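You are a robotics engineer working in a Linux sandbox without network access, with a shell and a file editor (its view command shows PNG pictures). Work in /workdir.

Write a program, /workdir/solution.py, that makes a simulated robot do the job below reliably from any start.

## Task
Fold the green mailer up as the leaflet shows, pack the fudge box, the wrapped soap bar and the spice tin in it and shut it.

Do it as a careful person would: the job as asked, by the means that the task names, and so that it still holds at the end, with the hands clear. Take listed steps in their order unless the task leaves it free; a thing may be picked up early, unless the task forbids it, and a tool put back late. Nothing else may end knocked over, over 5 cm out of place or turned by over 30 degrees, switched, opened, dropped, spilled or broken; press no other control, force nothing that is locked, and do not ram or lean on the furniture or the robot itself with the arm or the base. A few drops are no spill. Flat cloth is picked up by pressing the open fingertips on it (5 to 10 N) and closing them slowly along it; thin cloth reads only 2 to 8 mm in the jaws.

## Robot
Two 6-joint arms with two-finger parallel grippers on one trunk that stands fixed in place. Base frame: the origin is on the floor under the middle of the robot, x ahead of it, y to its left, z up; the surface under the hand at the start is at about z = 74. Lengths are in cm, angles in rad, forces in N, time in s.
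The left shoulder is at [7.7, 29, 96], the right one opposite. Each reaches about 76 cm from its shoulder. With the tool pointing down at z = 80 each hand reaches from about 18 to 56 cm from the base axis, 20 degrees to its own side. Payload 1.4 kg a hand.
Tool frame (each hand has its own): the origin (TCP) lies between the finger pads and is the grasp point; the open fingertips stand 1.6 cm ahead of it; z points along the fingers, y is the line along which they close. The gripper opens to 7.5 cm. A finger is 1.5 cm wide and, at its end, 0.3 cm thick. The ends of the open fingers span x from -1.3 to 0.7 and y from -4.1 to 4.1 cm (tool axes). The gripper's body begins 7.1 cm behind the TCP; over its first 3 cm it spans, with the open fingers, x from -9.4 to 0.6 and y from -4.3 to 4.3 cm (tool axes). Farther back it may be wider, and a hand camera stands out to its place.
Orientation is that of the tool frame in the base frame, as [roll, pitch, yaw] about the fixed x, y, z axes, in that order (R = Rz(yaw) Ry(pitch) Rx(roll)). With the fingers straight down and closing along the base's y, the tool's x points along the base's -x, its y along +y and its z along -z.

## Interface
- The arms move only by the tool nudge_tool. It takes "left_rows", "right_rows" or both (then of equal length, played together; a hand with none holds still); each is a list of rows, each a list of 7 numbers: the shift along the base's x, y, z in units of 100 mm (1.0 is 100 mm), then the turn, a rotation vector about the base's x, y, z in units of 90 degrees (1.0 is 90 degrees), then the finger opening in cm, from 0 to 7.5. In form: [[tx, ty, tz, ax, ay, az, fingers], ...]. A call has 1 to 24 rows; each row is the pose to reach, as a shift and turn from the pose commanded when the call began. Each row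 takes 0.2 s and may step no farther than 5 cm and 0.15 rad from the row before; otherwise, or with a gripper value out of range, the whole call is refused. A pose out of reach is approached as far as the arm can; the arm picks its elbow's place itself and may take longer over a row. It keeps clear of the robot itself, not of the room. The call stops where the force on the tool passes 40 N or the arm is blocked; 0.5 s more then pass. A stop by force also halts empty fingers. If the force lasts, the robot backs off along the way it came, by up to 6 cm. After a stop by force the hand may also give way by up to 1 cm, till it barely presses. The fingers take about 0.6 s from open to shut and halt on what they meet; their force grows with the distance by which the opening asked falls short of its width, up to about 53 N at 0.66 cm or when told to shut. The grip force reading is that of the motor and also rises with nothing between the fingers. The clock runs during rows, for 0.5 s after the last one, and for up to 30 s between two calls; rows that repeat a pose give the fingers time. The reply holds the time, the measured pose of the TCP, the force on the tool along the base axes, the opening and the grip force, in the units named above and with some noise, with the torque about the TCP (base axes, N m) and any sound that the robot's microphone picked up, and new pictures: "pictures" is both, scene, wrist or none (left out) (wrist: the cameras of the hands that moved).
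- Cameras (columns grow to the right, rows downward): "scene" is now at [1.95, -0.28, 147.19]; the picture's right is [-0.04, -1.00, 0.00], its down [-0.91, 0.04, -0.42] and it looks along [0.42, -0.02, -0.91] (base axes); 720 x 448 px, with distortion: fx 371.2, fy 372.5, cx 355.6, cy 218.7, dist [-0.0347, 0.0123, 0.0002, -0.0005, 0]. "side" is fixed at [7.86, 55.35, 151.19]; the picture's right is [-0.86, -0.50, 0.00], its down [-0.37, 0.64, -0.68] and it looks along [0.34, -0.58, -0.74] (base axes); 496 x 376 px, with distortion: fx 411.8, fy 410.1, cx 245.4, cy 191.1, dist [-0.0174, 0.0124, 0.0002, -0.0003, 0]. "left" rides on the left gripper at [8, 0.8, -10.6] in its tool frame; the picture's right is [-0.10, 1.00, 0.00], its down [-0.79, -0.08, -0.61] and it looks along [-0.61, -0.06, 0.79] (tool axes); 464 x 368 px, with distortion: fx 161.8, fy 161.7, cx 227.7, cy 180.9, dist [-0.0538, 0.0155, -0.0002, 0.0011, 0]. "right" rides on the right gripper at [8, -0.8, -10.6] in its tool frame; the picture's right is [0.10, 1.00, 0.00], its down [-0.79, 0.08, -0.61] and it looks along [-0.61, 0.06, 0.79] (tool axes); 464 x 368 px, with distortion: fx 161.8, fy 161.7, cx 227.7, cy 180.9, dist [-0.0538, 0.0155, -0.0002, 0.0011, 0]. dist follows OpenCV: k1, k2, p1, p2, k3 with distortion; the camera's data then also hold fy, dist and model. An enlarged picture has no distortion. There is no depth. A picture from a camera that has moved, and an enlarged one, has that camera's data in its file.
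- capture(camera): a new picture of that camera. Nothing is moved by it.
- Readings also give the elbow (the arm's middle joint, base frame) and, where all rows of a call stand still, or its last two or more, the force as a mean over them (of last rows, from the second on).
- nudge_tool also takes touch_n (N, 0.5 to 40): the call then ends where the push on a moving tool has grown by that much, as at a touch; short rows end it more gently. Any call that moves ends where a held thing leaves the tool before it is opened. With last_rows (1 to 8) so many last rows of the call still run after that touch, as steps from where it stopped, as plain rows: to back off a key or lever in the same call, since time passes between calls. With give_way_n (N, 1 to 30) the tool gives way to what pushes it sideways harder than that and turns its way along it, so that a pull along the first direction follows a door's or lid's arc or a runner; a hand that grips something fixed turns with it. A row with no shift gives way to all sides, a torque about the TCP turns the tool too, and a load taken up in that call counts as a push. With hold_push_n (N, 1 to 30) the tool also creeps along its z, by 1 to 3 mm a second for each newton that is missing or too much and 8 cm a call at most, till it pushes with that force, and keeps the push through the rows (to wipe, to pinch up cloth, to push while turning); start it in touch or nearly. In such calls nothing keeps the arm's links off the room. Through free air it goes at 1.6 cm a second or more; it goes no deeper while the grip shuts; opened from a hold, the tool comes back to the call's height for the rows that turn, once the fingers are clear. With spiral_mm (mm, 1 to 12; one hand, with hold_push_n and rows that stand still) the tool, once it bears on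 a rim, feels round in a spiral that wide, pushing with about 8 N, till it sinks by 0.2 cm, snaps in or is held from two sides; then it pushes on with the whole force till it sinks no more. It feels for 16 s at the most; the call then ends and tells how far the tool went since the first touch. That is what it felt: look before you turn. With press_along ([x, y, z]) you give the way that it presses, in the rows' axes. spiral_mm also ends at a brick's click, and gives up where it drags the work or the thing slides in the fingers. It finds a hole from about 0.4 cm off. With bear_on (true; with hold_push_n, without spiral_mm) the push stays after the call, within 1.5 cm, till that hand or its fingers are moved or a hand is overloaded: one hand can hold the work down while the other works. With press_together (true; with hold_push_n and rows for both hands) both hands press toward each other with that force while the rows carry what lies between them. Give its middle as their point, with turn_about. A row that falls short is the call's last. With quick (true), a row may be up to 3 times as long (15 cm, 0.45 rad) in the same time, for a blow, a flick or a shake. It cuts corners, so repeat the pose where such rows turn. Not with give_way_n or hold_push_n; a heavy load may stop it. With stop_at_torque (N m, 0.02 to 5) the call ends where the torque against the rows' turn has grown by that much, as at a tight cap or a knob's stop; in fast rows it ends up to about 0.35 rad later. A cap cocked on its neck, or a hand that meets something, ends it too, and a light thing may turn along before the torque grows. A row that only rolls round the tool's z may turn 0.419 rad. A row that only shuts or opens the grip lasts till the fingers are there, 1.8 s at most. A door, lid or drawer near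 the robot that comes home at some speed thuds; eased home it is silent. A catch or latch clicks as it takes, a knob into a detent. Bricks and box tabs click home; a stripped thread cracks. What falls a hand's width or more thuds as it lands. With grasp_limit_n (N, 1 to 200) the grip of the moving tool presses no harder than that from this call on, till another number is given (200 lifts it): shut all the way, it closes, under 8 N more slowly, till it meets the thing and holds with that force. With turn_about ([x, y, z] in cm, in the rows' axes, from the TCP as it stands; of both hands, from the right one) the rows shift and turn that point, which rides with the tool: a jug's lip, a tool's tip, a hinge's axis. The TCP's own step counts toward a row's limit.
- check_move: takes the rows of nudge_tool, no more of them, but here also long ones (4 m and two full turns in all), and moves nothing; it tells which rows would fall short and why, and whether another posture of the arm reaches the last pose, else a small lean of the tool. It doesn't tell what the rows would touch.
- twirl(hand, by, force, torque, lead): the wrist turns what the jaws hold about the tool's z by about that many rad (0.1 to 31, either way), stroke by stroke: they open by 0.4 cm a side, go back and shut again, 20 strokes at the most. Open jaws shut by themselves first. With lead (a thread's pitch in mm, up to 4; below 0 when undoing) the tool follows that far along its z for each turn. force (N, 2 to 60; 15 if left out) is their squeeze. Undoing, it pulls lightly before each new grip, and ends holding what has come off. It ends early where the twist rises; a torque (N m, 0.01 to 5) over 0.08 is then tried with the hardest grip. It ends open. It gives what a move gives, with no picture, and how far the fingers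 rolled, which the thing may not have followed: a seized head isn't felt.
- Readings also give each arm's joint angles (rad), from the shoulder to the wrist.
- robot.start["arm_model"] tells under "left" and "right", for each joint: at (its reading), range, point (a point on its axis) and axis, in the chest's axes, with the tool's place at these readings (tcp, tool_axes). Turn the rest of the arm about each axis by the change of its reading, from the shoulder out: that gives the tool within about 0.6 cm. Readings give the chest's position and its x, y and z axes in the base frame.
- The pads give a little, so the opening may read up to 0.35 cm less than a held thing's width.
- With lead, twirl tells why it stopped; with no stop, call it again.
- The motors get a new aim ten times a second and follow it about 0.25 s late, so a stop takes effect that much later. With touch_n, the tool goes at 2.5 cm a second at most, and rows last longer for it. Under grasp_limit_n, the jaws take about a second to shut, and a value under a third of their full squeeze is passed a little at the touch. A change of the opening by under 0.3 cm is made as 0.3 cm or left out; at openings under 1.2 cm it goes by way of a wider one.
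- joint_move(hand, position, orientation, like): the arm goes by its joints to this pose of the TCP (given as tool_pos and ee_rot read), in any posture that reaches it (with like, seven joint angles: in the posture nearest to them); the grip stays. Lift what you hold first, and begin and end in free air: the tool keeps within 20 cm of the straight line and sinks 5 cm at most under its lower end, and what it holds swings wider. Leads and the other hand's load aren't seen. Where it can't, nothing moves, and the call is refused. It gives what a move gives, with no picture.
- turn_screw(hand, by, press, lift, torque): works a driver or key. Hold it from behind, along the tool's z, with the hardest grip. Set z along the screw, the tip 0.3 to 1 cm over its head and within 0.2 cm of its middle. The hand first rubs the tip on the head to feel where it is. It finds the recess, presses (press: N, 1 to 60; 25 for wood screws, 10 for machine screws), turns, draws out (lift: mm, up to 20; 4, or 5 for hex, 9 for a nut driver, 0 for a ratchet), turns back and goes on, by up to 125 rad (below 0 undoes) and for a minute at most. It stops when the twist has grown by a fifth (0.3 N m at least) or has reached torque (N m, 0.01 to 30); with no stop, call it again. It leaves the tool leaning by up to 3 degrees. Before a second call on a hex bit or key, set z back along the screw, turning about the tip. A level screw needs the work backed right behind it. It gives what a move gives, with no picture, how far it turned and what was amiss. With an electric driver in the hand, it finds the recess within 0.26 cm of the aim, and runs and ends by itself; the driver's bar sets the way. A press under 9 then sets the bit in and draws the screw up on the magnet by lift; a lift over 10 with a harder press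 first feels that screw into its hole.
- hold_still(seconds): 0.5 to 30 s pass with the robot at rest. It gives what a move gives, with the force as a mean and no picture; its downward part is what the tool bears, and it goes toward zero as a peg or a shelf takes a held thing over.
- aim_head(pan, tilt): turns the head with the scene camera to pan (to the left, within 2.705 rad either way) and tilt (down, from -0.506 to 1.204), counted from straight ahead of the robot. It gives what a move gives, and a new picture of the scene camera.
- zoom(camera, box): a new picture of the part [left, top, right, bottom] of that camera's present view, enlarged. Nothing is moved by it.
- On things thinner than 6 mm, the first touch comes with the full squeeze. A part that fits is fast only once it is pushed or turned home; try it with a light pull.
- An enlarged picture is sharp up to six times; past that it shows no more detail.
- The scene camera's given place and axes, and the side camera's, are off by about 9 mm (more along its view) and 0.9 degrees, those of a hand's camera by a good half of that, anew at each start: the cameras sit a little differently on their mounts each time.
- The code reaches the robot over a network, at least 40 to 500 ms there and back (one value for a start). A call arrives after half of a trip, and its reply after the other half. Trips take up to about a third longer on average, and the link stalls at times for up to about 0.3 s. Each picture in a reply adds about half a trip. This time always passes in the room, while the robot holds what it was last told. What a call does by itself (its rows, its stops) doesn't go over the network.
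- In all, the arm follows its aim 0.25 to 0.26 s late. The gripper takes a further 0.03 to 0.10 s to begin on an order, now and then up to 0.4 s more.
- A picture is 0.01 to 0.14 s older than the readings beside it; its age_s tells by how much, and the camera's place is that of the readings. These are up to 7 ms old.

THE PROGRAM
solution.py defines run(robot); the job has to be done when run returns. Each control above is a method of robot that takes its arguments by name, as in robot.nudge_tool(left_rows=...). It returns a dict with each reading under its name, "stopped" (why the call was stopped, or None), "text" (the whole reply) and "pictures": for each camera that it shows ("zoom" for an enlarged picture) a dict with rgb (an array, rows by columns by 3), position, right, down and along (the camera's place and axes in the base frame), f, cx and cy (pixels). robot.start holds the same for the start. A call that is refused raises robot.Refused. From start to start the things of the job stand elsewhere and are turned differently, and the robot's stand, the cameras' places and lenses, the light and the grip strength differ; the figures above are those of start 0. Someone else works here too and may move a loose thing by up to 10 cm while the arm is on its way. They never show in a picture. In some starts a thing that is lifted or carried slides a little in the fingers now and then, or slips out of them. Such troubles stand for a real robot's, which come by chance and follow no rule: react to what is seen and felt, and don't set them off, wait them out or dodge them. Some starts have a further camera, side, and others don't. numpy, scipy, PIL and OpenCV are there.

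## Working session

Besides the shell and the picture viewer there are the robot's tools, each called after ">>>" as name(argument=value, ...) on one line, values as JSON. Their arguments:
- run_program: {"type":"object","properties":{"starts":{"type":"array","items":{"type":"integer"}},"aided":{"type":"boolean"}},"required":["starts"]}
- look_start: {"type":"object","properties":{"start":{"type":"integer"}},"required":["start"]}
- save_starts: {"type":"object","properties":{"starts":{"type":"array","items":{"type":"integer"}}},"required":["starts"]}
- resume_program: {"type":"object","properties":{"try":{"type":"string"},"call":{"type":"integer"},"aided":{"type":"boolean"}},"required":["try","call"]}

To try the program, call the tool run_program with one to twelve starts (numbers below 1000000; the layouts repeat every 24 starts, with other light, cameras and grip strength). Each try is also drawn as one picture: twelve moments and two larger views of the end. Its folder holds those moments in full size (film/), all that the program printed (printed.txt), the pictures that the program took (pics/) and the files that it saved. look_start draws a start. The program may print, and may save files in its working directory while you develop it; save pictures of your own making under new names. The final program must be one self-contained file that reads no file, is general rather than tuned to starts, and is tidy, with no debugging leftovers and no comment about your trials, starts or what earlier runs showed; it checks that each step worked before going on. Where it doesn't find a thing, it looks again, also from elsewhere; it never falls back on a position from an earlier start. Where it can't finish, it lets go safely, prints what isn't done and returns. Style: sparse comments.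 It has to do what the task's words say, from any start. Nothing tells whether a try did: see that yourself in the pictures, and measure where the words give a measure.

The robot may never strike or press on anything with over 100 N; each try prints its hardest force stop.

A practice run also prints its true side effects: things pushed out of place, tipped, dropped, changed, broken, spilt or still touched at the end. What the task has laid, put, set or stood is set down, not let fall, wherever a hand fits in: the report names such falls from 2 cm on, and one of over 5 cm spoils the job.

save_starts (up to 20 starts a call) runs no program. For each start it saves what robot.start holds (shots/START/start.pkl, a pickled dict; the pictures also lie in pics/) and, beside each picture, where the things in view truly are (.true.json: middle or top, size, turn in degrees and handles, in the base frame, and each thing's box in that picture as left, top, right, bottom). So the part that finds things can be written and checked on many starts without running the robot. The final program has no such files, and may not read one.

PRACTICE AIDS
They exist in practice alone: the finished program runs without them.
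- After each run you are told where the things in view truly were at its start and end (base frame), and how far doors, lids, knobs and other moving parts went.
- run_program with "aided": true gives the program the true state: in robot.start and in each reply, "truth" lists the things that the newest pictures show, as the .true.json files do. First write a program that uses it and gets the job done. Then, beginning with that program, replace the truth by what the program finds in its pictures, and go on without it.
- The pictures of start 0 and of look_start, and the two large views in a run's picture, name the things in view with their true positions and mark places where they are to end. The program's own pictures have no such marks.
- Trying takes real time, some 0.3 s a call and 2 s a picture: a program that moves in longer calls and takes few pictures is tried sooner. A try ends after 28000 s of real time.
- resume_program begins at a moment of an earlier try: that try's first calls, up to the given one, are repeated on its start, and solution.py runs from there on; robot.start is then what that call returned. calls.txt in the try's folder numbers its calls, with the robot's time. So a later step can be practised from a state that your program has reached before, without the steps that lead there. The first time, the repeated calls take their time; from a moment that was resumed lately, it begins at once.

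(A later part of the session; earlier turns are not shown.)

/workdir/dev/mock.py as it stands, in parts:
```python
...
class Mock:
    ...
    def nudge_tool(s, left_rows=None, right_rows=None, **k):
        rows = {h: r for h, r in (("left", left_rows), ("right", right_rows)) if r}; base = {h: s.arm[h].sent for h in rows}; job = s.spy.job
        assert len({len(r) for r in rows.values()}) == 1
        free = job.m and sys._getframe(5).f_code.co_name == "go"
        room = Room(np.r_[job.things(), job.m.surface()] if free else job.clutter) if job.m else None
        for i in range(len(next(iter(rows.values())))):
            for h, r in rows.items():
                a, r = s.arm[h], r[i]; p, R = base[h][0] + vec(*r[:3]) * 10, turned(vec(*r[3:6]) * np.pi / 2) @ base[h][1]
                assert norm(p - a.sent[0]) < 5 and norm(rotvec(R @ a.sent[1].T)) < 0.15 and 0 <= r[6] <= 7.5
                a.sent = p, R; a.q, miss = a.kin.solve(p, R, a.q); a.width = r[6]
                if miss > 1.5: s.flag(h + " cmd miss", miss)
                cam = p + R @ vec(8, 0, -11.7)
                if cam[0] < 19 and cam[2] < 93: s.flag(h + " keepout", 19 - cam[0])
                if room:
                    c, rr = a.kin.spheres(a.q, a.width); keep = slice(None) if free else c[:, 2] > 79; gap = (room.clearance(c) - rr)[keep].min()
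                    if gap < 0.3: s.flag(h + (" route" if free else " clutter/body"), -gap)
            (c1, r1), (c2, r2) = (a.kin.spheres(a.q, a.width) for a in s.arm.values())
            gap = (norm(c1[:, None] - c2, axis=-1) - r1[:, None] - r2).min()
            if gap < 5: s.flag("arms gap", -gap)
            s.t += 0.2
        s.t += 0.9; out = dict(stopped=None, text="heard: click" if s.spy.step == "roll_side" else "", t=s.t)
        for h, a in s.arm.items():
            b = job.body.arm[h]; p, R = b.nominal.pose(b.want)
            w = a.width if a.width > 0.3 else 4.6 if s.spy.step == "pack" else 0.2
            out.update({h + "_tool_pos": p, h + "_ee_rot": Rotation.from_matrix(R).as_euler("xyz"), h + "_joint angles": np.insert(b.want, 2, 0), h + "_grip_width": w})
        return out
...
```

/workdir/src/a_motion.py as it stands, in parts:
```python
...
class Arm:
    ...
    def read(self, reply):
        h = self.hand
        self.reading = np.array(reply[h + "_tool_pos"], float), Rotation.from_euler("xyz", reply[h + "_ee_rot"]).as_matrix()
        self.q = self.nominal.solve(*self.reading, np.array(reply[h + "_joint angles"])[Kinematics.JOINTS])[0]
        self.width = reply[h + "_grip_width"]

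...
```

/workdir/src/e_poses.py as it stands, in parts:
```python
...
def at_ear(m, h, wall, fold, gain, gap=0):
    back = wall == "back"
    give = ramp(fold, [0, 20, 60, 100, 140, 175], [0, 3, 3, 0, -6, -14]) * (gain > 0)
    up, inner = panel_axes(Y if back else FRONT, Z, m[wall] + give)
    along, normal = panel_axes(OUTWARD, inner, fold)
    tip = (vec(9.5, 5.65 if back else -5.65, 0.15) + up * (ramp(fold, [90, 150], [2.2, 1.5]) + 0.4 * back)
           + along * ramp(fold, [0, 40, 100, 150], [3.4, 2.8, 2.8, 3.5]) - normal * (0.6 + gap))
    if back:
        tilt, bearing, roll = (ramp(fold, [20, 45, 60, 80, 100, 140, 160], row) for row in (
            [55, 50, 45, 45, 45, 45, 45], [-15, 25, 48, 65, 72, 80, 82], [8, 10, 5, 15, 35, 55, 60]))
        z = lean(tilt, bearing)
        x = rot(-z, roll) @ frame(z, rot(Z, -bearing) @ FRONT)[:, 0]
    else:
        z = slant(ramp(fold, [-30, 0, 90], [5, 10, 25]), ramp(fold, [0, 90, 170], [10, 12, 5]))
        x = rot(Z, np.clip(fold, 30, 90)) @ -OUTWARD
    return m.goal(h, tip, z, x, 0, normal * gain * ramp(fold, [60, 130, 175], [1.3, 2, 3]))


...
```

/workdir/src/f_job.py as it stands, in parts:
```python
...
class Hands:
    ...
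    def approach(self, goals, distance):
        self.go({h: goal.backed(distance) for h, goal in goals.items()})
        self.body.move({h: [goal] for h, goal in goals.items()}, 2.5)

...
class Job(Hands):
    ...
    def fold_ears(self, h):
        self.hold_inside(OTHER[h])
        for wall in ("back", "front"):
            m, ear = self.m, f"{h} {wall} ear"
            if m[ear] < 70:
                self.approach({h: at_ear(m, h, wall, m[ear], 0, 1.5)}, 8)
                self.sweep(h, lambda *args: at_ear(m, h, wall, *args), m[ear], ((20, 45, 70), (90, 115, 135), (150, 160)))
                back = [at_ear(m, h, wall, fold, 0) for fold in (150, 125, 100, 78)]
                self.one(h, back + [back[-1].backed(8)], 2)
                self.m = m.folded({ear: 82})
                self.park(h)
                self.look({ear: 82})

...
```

```bash
cd /workdir; python3 - <<'E'
s=open('src/e_poses.py').read()
s=s.replace("[55, 50, 45, 45, 45, 45, 45], [-15, 25, 48, 65, 72, 80, 82], [8, 10, 5, 15, 35, 55, 60]","[55, 50, 45, 45, 45, 45, 45], [-6, 25, 48, 65, 72, 76, 76], [8, 10, 5, 15, 35, 52, 55]")
open('src/e_poses.py','w').write(s)
s=open('src/f_job.py').read()
s=s.replace("self.approach({h: at_ear(m, h, wall, m[ear], 0, 1.5)}, 8)","self.approach({h: at_ear(m, h, wall, m[ear], 0, 1.5)}, 4 if wall == \"back\" else 7)")
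open('src/f_job.py','w').write(s)
E
sed -i 's/if gap < 5: s.flag/if gap < 4.2: s.flag/' dev/mock.py
(python3 dev/mock.py 0 1 2 3 4 5 6 8 9 10 11 > /tmp/m1.txt 2>&1 &  python3 dev/mock.py 12 13 14 15 16 17 18 19 20 21 22 23 > /tmp/m2.txt 2>&1; wait); cat /tmp/m1.txt /tmp/m2.txt | grep -v "^steps\|cpu\|^FINI" | tr '\n' ';' | sed 's/layout/\nL/g; s/  */ /g' | cut -c1-420
```

```text
L 0; 6 fold_ears: left keepout 0.3; 6 fold_ears: right keepout 0.3; 18 pack: left route -0.1;
L 1; 0 size_up: left keepout 1.1; 0 size_up: right keepout 1.2; 3 fold_front: right route 2.0; 3 fold_front: right keepout 1.7; 3 fold_front: right clutter/body 3.6; 5 fold_back: left keepout 2.3; 5 fold_back: left clutter/body 1.0; 5 fold_back: right keepout 2.3; 5 fold_back: right clutter/body 1.0; 6 fold_ears: left keepout 0.4; 6 fold_ears: right keepout 0.3; 15 roll_side: left keepout 0.0;
L 2; 5 fold_back: left keepout 0.3; 5 fold_back: right keepout 0.3; 6 fold_ears: left keepout 0.4; 6 fold_ears: right keepout 0.3; 15 roll_side: left keepout 0.0;
L 3; 6 fold_ears: left keepout 0.3; 6 fold_ears: right keepout 0.3; 18 pack: left route -0.1;
L 4; 5 fold_back: left keepout 0.3; 5 fold_back: right keepout 0.3; 6 fold_ears: left keepout 0.4; 6 fold_ears: right keepout 0.3; 15 roll_side: left keepout 0.0;
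L 5; 2 start_creases: left IK miss 2.2; 2 start_creases: right IK miss 3.8; 3 fold_front: arms gap -4.1; 18 pack: left route -0.1;
L 6;NOT FINISHED the mailer wasn't found;
L 8; 2 start_creases: left IK miss 1.0; 2 start_creases: right IK miss 1.0; 18 pack: left route -0.1;
L 9; 6 fold_ears: left keepout 0.3; 6 fold_ears: right keepout 0.3; 13 roll_side: right keepout 0.0; 15 roll_side: right keepout 0.0; 18 pack: left route -0.1;
L 10;NOT FINISHED the mailer wasn't found;
L 11; 6 fold_ears: left keepout 0.3; 6 fold_ears: right keepout 0.3; 18 pack: left route -0.1;
L 12; 6 fold_ears: left keepout 0.3; 6 fold_ears: right keepout 0.3;
L 13; 0 size_up: left keepout 1.2; 0 size_up: right keepout 1.1; 5 fold_back: left keepout 0.3; 5 fold_back: right keepout 0.3; 6 fold_ears: left keepout 0.3; 6 fold_ears: right keepout 0.3; 13 roll_side: right keepout 0.0; 15 roll_side: right keepout 0.0; 18 pack: left route -0.1;
L 14; 0 size_up: left keepout 1.2; 0 size_up: right keepout 1.1; 3 fold_front: right route -0.1; 3 fold_front: right clutter/body 0.2; 18 pack: left route -0.1;
L 15; 2 start_creases: left IK miss 1.9; 2 start_creases: right IK miss 1.9;
L 16; 2 start_creases: left IK miss 1.3; 5 fold_back: left keepout 0.6; 5 fold_back: right keepout 0.7; 6 fold_ears: left keepout 1.2; 6 fold_ears: left clutter/body -0.1; 6 fold_ears: right keepout 1.2; 6 fold_ears: right clutter/body -0.1;
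L 17;NOT FINISHED the mailer wasn't found;
L 18; 6 fold_ears: left keepout 0.3; 6 fold_ears: right keepout 0.3; 13 roll_side: right keepout 0.0; 15 roll_side: right keepout 0.0;
L 19; 0 size_up: left keepout 1.2; 0 size_up: right keepout 1.1; 3 fold_front: right route 0.3; 3 fold_front: right clutter/body 0.6; 16 pack: right route -0.2; 16 pack: right clutter/body 0.2; 17 pack: right route -0.2; 17 pack: right clutter/body 0.2; 18 pack: left route -0.1;
L 20;NOT FINISHED the mailer wasn't found;
L 21; 6 fold_ears: left keepout 0.3; 6 fold_ears: right keepout 0.3; 18 pack: left route -0.1;
L 22; 2 start_creases: left IK miss 5.1; 2 start_creases: right IK miss 5.1; 4 raise_back: left IK miss 2.0;
L 23;NOT FINISHED the mailer wasn't found;
```

```bash
cd /workdir; ls; ls src dev; wc -l src/*
```

```text
__pycache__
dev
pics
runs
shots
solution.py
src
start0
dev:
c1.py
c2.py
c3.py
c4.py
core.py
devtools.py
harness.py
mk.sh
mock.py
mont.py
old
plan.py
rect.py
steps1.py
t10.py
t6.py
t7.py
t8.py
t9.py

src:
a_motion.py
b_model.py
c_vision.py
d_eyes.py
e_poses.py
f_job.py
  313 src/a_motion.py
  157 src/b_model.py
  237 src/c_vision.py
   95 src/d_eyes.py
  169 src/e_poses.py
  571 src/f_job.py
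 1542 total
```

```bash
cd /workdir; cat src/a_motion.py src/b_model.py
```

```text
"""Folds the green mailer, packs the fudge, the soap and the tin in it, and shuts it."""
import copy
import re

import cv2
import numpy as np
from scipy import ndimage
from scipy.optimize import least_squares
from scipy.spatial.transform import Rotation

HANDS = ("left", "right")
SIDE = {"left": -1, "right": 1}
OTHER = {"left": "right", "right": "left"}
TABLE = 74.0
rad, ramp, norm = np.radians, np.interp, np.linalg.norm


class Stopped(Exception):
    """A move was cut short."""


class Stuck(Exception):
    """A step could not be done."""


def vec(*values):
    return np.array(values, float)


def unit(v):
    return np.asarray(v, float) / norm(v)


def turned(vector):
    return cv2.Rodrigues(np.asarray(vector, float))[0]


def rotvec(R):
    return Rotation.from_matrix(R).as_rotvec()


def rot(axis, degrees):
    return turned(unit(axis) * rad(degrees))


def cos_sin(degrees):
    return np.cos(rad(degrees)), np.sin(rad(degrees))


def frame(z, x):
    z = unit(z)
    x = unit(x - z * (x @ z))
    return np.stack([x, np.cross(z, x), z], 1)


def twist(point, axis):
    S = np.zeros((4, 4))
    S[:3, :3] = np.cross(np.eye(3), axis)
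    S[:3, 3] = np.cross(point, axis)
    return S


def swings(twists, angles):
    a = np.asarray(angles)[..., None, None]
    return np.eye(4) + np.sin(a) * twists + (1 - np.cos(a)) * (twists @ twists)


def carried(T, points):
    return (T[..., :3, :3] @ points[..., None])[..., 0] + T[..., :3, 3]


X, Y, Z = np.eye(3)
TCP, TIP, PALM = vec(0, 0, 0), vec(0, 0, 1.6), vec(0.6, 0, -7.1)


# ---------------------------------------------------------------- the arms

class Kinematics:
    JOINTS = [0, 1, 3, 4, 5, 6]

    def __init__(self, model, chest):
        self.at = np.array(model["at"])[self.JOINTS]
        self.low, self.high = np.array(model["range"])[self.JOINTS].T
        self.point = np.array(model["point"])[self.JOINTS] + chest
        self.axis = np.array([unit(model["axis"][i]) for i in self.JOINTS])
        self.tcp = np.array(model["tcp"]) + chest
        self.R = Rotation.from_matrix(np.array(model["tool_axes"]).T).as_matrix()
        self.twists = np.array([twist(p, a) for p, a in zip(self.point, self.axis)])

    def corrected(self, offsets, shift, tilt):
        new, B, foot = copy.copy(self), turned([*tilt, 0]), self.point[0]
        new.at, new.axis, new.R = self.at - offsets, self.axis @ B.T, B @ self.R
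        new.point, new.tcp = ((p - foot) @ B.T + foot + shift for p in (self.point, self.tcp))
        new.twists = np.array([twist(p, a) for p, a in zip(new.point, new.axis)])
        return new

    def links(self, q):
        T = swings(self.twists, q - self.at)
        for i in range(1, 6):
            T[..., i, :, :] = T[..., i - 1, :, :] @ T[..., i, :, :]
        return T

    def pose(self, q):
        T = self.links(q)[..., 5, :, :]
        return carried(T, self.tcp), T[..., :3, :3] @ self.R

    def jacobian(self, q, at=TCP):
        T = self.links(q)
        axes = (T[:, :3, :3] @ self.axis[..., None])[..., 0]
        return np.cross(axes, carried(T[5], self.tcp + self.R @ at) - carried(T, self.point)), axes

    def solve(self, p, R, q):
        low = np.maximum(self.low + 0.04, [-9, -9, 0.35, -9, -9, -9])
        for _ in range(50):
            pq, Rq = self.pose(q)
            miss = np.r_[p - pq, 20 * rotvec(R @ Rq.T)]
            if norm(miss) < 3e-3:
                break
            levers, axes = self.jacobian(q)
            J = np.r_[levers.T, 20 * axes.T]
            step = J.T @ np.linalg.solve(J @ J.T + 0.5 * np.eye(6), miss)
            q = np.clip(q + step * min(1, 0.4 / (np.abs(step).max() + 1e-9)), low, self.high - 0.04)
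        return q, norm(miss)

    def reach(self, goal):
        """The joint angles for a goal, sought from a middling posture, and by how much they miss it."""
        ahead = goal.p - 20 * goal.R[:, 2] - self.point[0]
        home = self.point[3] - self.point[0]
        pan = np.arctan2(np.cross(home, ahead) @ self.axis[0], home[:2] @ ahead[:2])
        seeds = [vec(self.at[0] + pan, 0.5, 1.7, 1.0, 1.57, roll) for roll in (0, -1.4, 1.4)]
        return min((self.solve(goal.p, goal.R, q) for q in seeds), key=lambda found: round(found[1], 2))

    def spheres(self, q, grip, load=0):
        """Balls that fill the hand, a load of that radius in it, and the forearm."""
        balls = [(0, 0, 0.5, load)] if load else []
        for z, back, thick in ((1.3, 0.9, 0.35), (0.2, 1.7, 0.5), (-1.2, 2.9, 0.75), (-2.6, 4.2, 1.1), (-4, 5.6, 1.6), (-5.6, 7.8, 2.3)):
            balls += [(x, side * (grip + thick) / 2, z, max(thick / 2, 0.4))
                      for x in np.linspace(0.4 - back, 0.2, int(back / 1.7) + 2) for side in (-1, 1)]
        wide = max(5, grip / 2 + 2.7) - 1.5
        balls += [(x, y, -8.6, 1.7) for x in np.linspace(-8.1, -0.7, 5) for y in np.linspace(-wide, wide, 4)]
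        balls += [(-4.4, 0, z, 3.2) for z in (-12, -14.5, -17)] + [(x, 0, -12.8, 0.9) for x in (0, 2, 4, 6)] + [(8.7, 0, -11.7, 2.5)]
        balls, T = np.array(balls), self.links(q)
        hand = (balls[:, :3] @ self.R.T + self.tcp) @ T[..., 5, :3, :3].swapaxes(-1, -2) + T[..., 5, None, :3, 3]
        mix = np.zeros((9, 6))
        mix[:6, 2], mix[:6, 3] = np.linspace(1, 0, 6), np.linspace(0, 1, 6)
        mix[6:, 3], mix[6:, 4], mix[6:, 5] = (0.5, 0, 0), (0.5, 1, 0), (0, 0, 1)
        return np.concatenate([hand, mix @ carried(T, self.point)], -2), np.r_[balls[:, 3], [4.2] * 9]


class Goal:
    """A pose of the TCP, a finger opening, and the force that the hand is to exert there."""

    def __init__(self, p, R, grip=None, force=(0, 0, 0), q=None):
        self.p, self.R, self.grip, self.force, self.q = np.asarray(p, float), R, grip, np.array(force, float), q

    def shifted(self, by):
        return Goal(self.p + by, self.R, self.grip)

    def raised(self, by):
        return self.shifted(Z * by)

    def backed(self, by):
        return self.shifted(-self.R[:, 2] * by)

    def slack(self):
        return self.shifted(0)

    def pushing(self, force):
        return Goal(self.p, self.R, self.grip, self.force + force)

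    def opened(self, grip):
        return Goal(self.p, self.R, grip, self.force)


class Arm:
    """Turns wanted poses into commands that allow for the joints' friction and softness."""
    FRICTION = vec(0.005, 0.017, 0.014, 0.018, 0.018, 0.015)
    STIFFNESS = vec(80, 80, 80, 10, 10, 10) * 100

    def __init__(self, hand, start):
        self.hand, self.contact = hand, TIP
        self.nominal = self.kin = Kinematics(start["arm_model"][hand], np.array(start["chest position"]))
        self.read(start)
        self.rebase()

    def read(self, reply):
        h = self.hand
        self.reading = np.array(reply[h + "_tool_pos"], float), Rotation.from_euler("xyz", reply[h + "_ee_rot"]).as_matrix()
        self.q = self.nominal.solve(*self.reading, np.array(reply[h + "_joint angles"])[Kinematics.JOINTS])[0]
        self.width = reply[h + "_grip_width"]

    def rebase(self):
        self.sent, self.want, self.lead, self.force = self.reading, self.q, np.zeros(6), np.zeros(3)
        self.grip = getattr(self, "grip", float(np.clip(self.width, 0, 7.5)))

    def point(self, at=TIP):
        p, R = self.kin.pose(self.q)
        return p + R @ at

    @property
    def here(self):
        return Goal(*self.kin.pose(self.q), self.grip)

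    @property
    def shortfall(self):
        p, R = self.kin.pose(self.want)
        return p + R @ TIP - self.point()

    @property
    def exerted(self):
        """The force that the fingertips exert, judged by how far they fall short."""
        levers = self.kin.jacobian(self.q, TIP)[0]
        return self.force + np.linalg.solve(levers.T / self.STIFFNESS @ levers, self.shortfall)

    def path(self, goal, speed):
        """Joint angles and forces, row by row, from the last command to the goal."""
        q, (p, R) = self.want, self.kin.pose(self.want)
        if goal.q is not None:
            probe = self.kin.pose(np.linspace(q, goal.q, 7))[0]
            n = int(max(norm(np.diff(probe, axis=0), axis=1).sum() / speed, np.abs(goal.q - q).max() / 0.1)) + 1
            qs = np.linspace(q, goal.q, n + 1)
        else:
            turn = rotvec(goal.R @ R.T)
            n = int(max(norm(goal.p - p) / speed, norm(turn) / 0.08, norm(goal.force - self.force) / 4)) + 1
            qs = [q]
            for s in np.arange(1, n + 1) / n:
                qs.append(self.kin.solve(p + (goal.p - p) * s, turned(turn * s) @ R, qs[-1])[0])
        return np.c_[qs, np.linspace(self.force, goal.force, n + 1)]

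    def command(self, q, force, grip):
        self.lead = np.clip(self.lead + (q - self.want) * 4, np.minimum(-self.FRICTION, self.lead),
                            np.maximum(self.FRICTION, self.lead))
        self.want, self.force, self.grip = q, force, grip
        aim = q + self.lead + self.kin.jacobian(q, self.contact)[0] @ force / self.STIFFNESS
        return self.nominal.pose(np.clip(aim, self.kin.low + 0.01, self.kin.high - 0.01)) + (grip,)

    def correction(self):
        error = self.want - self.q
        held, way = self.nominal.solve(*self.sent, self.q)[0] - self.q, np.sign(error)
        self.lead = np.where(np.abs(error) > 0.002, way * np.clip(held * way, 0.85 * self.FRICTION, 0.05), held - error)
        return self.command(self.want, self.force, self.grip)


class Body:
    def __init__(self, robot):
        self.robot, self.heard = robot, ""
        self.arm = {h: Arm(h, robot.start) for h in HANDS}

    def move(self, ways, speed=2.5, rest=0, **options):
        """Runs each hand through its goals; the hands reach their n-th goals together."""
        rows = {h: [] for h in ways}
        for i in range(max(map(len, ways.values()))):
            goals = {h: way[min(i, len(way) - 1)] for h, way in ways.items()}
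            paths = {h: self.arm[h].path(goal, speed) for h, goal in goals.items()}
            n = max(map(len, paths.values())) - 1
            for h, path in paths.items():
                arm, grip = self.arm[h], goals[h].grip
                grips = np.linspace(arm.grip, arm.grip if grip is None else grip, n + 1)
                states = np.array([ramp(np.linspace(0, len(path) - 1, n + 1), range(len(path)), c) for c in path.T]).T
                rows[h] += [arm.command(state[:6], state[6:], g) for state, g in zip(states[1:], grips[1:])]
        self.play({h: seq + seq[-1:] * rest for h, seq in rows.items()}, **options)

    def settle(self, *hands):
        for _ in range(2):
            off = [h for h in hands if norm(self.arm[h].shortfall) > 0.15]
            self.play({h: [self.arm[h].correction()] * 2 for h in off})

    def fingers(self, grips, rest=3, **options):
        for h, grip in grips.items():
            self.arm[h].grip = grip
        self.play({h: [self.arm[h].sent + (grip,)] * rest for h, grip in grips.items()}, **options)

    def play(self, rows, carrying=False, **options):
        """Plays rows of commanded poses. Unless the hand is carrying, card that leaves the fingers is no loss."""
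        self.heard = ""
        while any(rows.values()):
            rows, args = self.shortened(rows), dict(options)
            for h, seq in rows.items():
                p0, R0 = self.arm[h].sent
                args[h + "_rows"] = [[*map(float, (p - p0) / 10), *map(float, rotvec(R @ R0.T) / (np.pi / 2)), float(grip)]
                                     for p, R, grip in seq[:24]]
                self.arm[h].sent = seq[:24][-1][:2]
            reply = self.robot.nudge_tool(**args)
            self.heard += reply["text"]
            for arm in self.arm.values():
                arm.read(reply)
            played, lost = 24, re.search(r"stopped in row (\d+).*left the tool", reply["text"])
            short = [h for h in rows if h + " hand out of reach" in reply["text"]]
            if lost and not carrying:
                played, count = int(lost.group(1)) - 1, max(map(len, rows.values()))
                for h, arm in self.arm.items():
                    rows.setdefault(h, [arm.sent + (arm.grip,)] * count)
                    arm.sent = arm.reading
            elif reply["stopped"] or short:
                for h in HANDS if reply["stopped"] else short:
                    self.arm[h].rebase()
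                raise Stopped(reply["stopped"] or "out of reach")
            rows = {h: seq[played:] for h, seq in rows.items()}

    def shortened(self, rows):
        """The same rows, with more put in wherever a step would be too long."""
        out, last = {h: [] for h in rows}, {h: self.arm[h].sent for h in rows}
        for step in zip(*rows.values()):
            step = dict(zip(rows, step))
            turn = {h: rotvec(step[h][1] @ last[h][1].T) for h in rows}
            n = 1 + int(max(max(norm(step[h][0] - last[h][0]) / 4.8, norm(turn[h]) / 0.145) for h in rows))
            for h, (p, R, grip) in step.items():
                p0, R0 = last[h]
                out[h] += [(p0 + (p - p0) * s, turned(turn[h] * s) @ R0, grip) for s in np.arange(1, n + 1) / n]
                last[h] = (p, R)
        return out


# ---------------------------------------------------------------- the mailer
# Its axes: u along it to the right, v toward the lid, z up. Each panel has its parent, a point and
# the direction of its crease, and its outline on the flat blank. The base's own fold is how far it
# rocks back under the lid's weight.

def blank_panels():
    def mirrored(half):
        return half + [(-u, v) for u, v in half[::-1]]

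    notch = [(1.05 * np.cos(a), -11.8 + 1.05 * np.sin(a)) for a in rad([72, 36, 0])]
    panels = {
        "base": (None, (0, 5.65), (-1, 0), mirrored([(9.8, -5.65), (9.8, 5.65)])),
        "front": ("base", (0, -5.65), (-1, 0), mirrored(notch + [(9.5, -11.8), (9.5, -5.65)])),
        "back": ("base", (0, 5.65), (1, 0), mirrored([(9.5, 5.65), (9.5, 11.75)])),
        "lid": ("back", (0, 11.75), (1, 0), mirrored([(8.73, 11.75), (8.73, 22.8)])),
        "flap": ("lid", (0, 22.8), (1, 0), mirrored([(8.26, 22.8), (8.26, 26.2), (7.9, 27.25), (7.2, 27.95), (6.2, 28.3)])),
    }
    ear = [(9.5, 6.1), (14.3, 6.1), (14.76, 6.55), (14.76, 9.98), (12.25, 11.4), (9.5, 11.62)]
    wing = [(8.73, 11.95), (10.15, 12.5), (11.25, 13.2), (12.35, 14.35), (13.3, 15.7), (13.93, 16.85), (13.93, 20.28), (8.73, 22.17)]
    for h, s in SIDE.items():
        for name, parent, outline in (
                ("outer", "base", [(9.8, -5.8), (15.93, -5.8), (15.93, 5.8), (9.8, 5.8)]),
                ("top", h + " outer", [(15.93, -5.42), (16.57, -5.42), (16.57, 5.42), (15.93, 5.42)]),
                ("inner", h + " top", [(16.57, -5.39), (22.56, -5.07), (22.56, 5.07), (16.57, 5.39)]),
                ("front ear", "front", [(u, -v) for u, v in ear[::-1]]), ("back ear", "back", ear), ("wing", "lid", wing)):
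            panels[h + " " + name] = (parent, (s * outline[0][0], 0), (0, -s), [(s * u, v) for u, v in outline[::s]])
    return panels


CARD = 0.3
PANELS = blank_panels()
NAMES = list(PANELS)
PARENTS = [NAMES.index(p[0] or "base") for p in PANELS.values()]
HINGES = np.array([twist(vec(*p[1], 0), vec(*p[2], 0)) for p in PANELS.values()])
OUTLINES = [np.array(p[3]) for p in PANELS.values()]


def panel_map():
    """Which panel covers each millimetre of the blank (-1: none)."""
    cells = np.full((640, 640), -1, np.int16)
    for i, outline in enumerate(OUTLINES):
        cv2.fillPoly(cells, [np.round((outline[:, ::-1] + 32) * 80).astype(np.int32)], i, shift=3)
    return cells


PANEL_MAP = panel_map()


def panel_at(uv):
    cell = np.clip(uv * 10 + 320.5, 0, 639).astype(int)
    return PANEL_MAP[cell[..., 0], cell[..., 1]]


def placements(states):
    """The panels' frames for states of x, y, turn and the creases' folds (cm and degrees)."""
    T = swings(HINGES, rad(states[..., 3:]))
    T[..., 0, :, :] = swings(twist(TCP, Z), rad(states[..., 2] - 90)) @ T[..., 0, :, :]
    T[..., 0, :2, 3] += states[..., :2]
    T[..., 0, 2, 3] += TABLE + CARD / 2
    for i in range(1, len(NAMES)):
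        T[..., i, :, :] = T[..., PARENTS[i], :, :] @ T[..., i, :, :]
    return T


class Mailer:
    """Where the mailer lies, and how far each crease is folded."""

    def __init__(self, state):
        self.state = np.r_[state, np.zeros(len(NAMES) + 3 - len(state))]
        self.x, self.y, self.turn = self.state[:3]
        self.origin, self.R = vec(self.x, self.y, TABLE), rot(Z, self.turn - 90)

    def __getitem__(self, crease):
        return self.state[NAMES.index(crease) + 3]

    def folded(self, folds):
        return Mailer(np.r_[self.state[:3], [folds.get(name, self[name]) for name in NAMES]])

    def at(self, x, y, turn=0):
        return Mailer(np.r_[x, y, turn, self.state[3:]])

    def pitched(self, degrees, lift):
        """Tipped over its back crease, or for a negative angle over its front crease."""
        new, pivot, R = copy.copy(self), Y * np.copysign(5.65, degrees), rot(X, -degrees)
        new.origin, new.R = self.point(pivot - R @ pivot + Z * lift), self.R @ R
        return new

    def point(self, local):
        return self.origin + local @ self.R.T

    def local(self, point, hand="right"):
        return (point - self.origin) @ self.R * vec(SIDE[hand], 1, 1)

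    def surface(self):
        uv = np.mgrid[-23:23:0.6, -12:29:0.6].reshape(2, -1).T
        panel = panel_at(uv)
        return carried(placements(self.state)[panel], np.c_[uv, np.zeros(len(uv))])[panel >= 0]

    def goal(self, hand, point, z, x, grip=None, force=(0, 0, 0), at=TIP):
        """Brings the tool's point `at` to a point. It is given for the right hand; the left gets the mirror image."""
        mirror = vec(SIDE[hand], 1, 1)
        R = self.R @ frame(mirror * z, mirror * x)
        return Goal(self.point(mirror * point) - R @ (at * vec(1, SIDE[hand], 1)), R, grip, self.R @ (mirror * force))


# ---------------------------------------------------------------- ways through free air

class Room:
    """Distances to the table, the robot's front, some points and some balls."""
    CORNER, CELLS = vec(8, -64, TABLE), (80, 128, 44)

    def __init__(self, points, balls=((), ())):
        free = np.ones(self.CELLS, bool)
        cells = np.round(points - self.CORNER).astype(int)
        free[tuple(cells[((cells >= 0) & (cells < self.CELLS)).all(1)].T)] = False
        for centre, radius in zip(*balls):
            low, high = (np.clip(centre - self.CORNER + way * radius + 0.5, 0, self.CELLS).astype(int) for way in (-1, 1))
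            block = tuple(map(slice, low, high))
            free[block] &= norm(np.moveaxis(np.mgrid[block], 0, -1) + self.CORNER - centre, axis=-1) > radius
        self.distance = ndimage.distance_transform_edt(free).astype(np.float32) - 0.2

    def clearance(self, points):
        cells = np.clip(points - self.CORNER + 0.5, 0, np.array(self.CELLS) - 1).astype(int)
        front = np.maximum(points[..., 0] - 14.5, points[..., 2] - 90)
        beyond = np.maximum(points[..., 2] - TABLE - self.CELLS[2], 0)
        return np.minimum(self.distance[cells[..., 0], cells[..., 1], cells[..., 2]] + beyond,
                          np.minimum(points[..., 2] - TABLE + 0.7, front))

    def route(self, arm, goal, load=0):
        """Goals that take the arm to a goal: straight by its joints if that is clear, else by two postures on the way."""
        kin, grip = arm.kin, arm.grip if goal.grip is None else goal.grip
        start, end = arm.want, kin.reach(goal)[0]
        blend = np.array([ramp(np.linspace(0, 3, 37), range(4), row) for row in np.eye(4)]).T

        def costs(vias):
            nodes = np.concatenate([np.tile(start, (len(vias), 1, 1)), vias, np.tile(end, (len(vias), 1, 1))], 1)
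            points, radii = kin.spheres(blend @ nodes, grip, load)
            danger = np.maximum(2.4 + 0.3 * radii - (self.clearance(points) - radii), 0).max(-1) ** 3
            steps = norm(np.diff(points[:, :, ::6], axis=1), axis=-1).max(-1)
            return steps.sum(-1), (steps * 2 * (danger[:, 1:] + danger[:, :-1])).sum(-1)

        best = np.linspace(start, end, 4)[1:3]
        if costs(best[None])[1][0] < 6:
            return [Goal(goal.p, goal.R, grip, q=end)]
        outward = -Y * SIDE[arm.hand]
        near = [[q] + [kin.solve(p + shift, R, q)[0] for shift in
                       (-7 * R[:, 2], 9 * Z, 10 * outward + 4 * Z, 6 * Z - 7 * X, 16 * outward + 10 * Z - 5 * X)]
                for q in (start, end) for p, R in [kin.pose(q)]]
        vias = np.array([best] + [[a, b] for a in near[0] for b in near[1]])
        noise, low = np.random.default_rng(0), np.maximum(kin.low + 0.06, [-9, -9, 0.5, -9, -9, -9])
        for spread in np.geomspace(0.25, 0.04, 9):
            kept = vias[np.argsort(sum(costs(vias)))[:4]]
            changes = noise.normal(size=(10, 4, 2, 6)) * (noise.random((10, 4, 2, 6)) < 0.5) * vec(0.5, 0.6, 0.7, 1, 1, 1.5)
            vias = np.r_[kept, np.clip(kept + spread * changes, low, kin.high - 0.06).reshape(-1, 2, 6)]
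        return [Goal(*kin.pose(q), grip, q=q) for q in (*vias[np.argmin(sum(costs(vias)))], end)]
```

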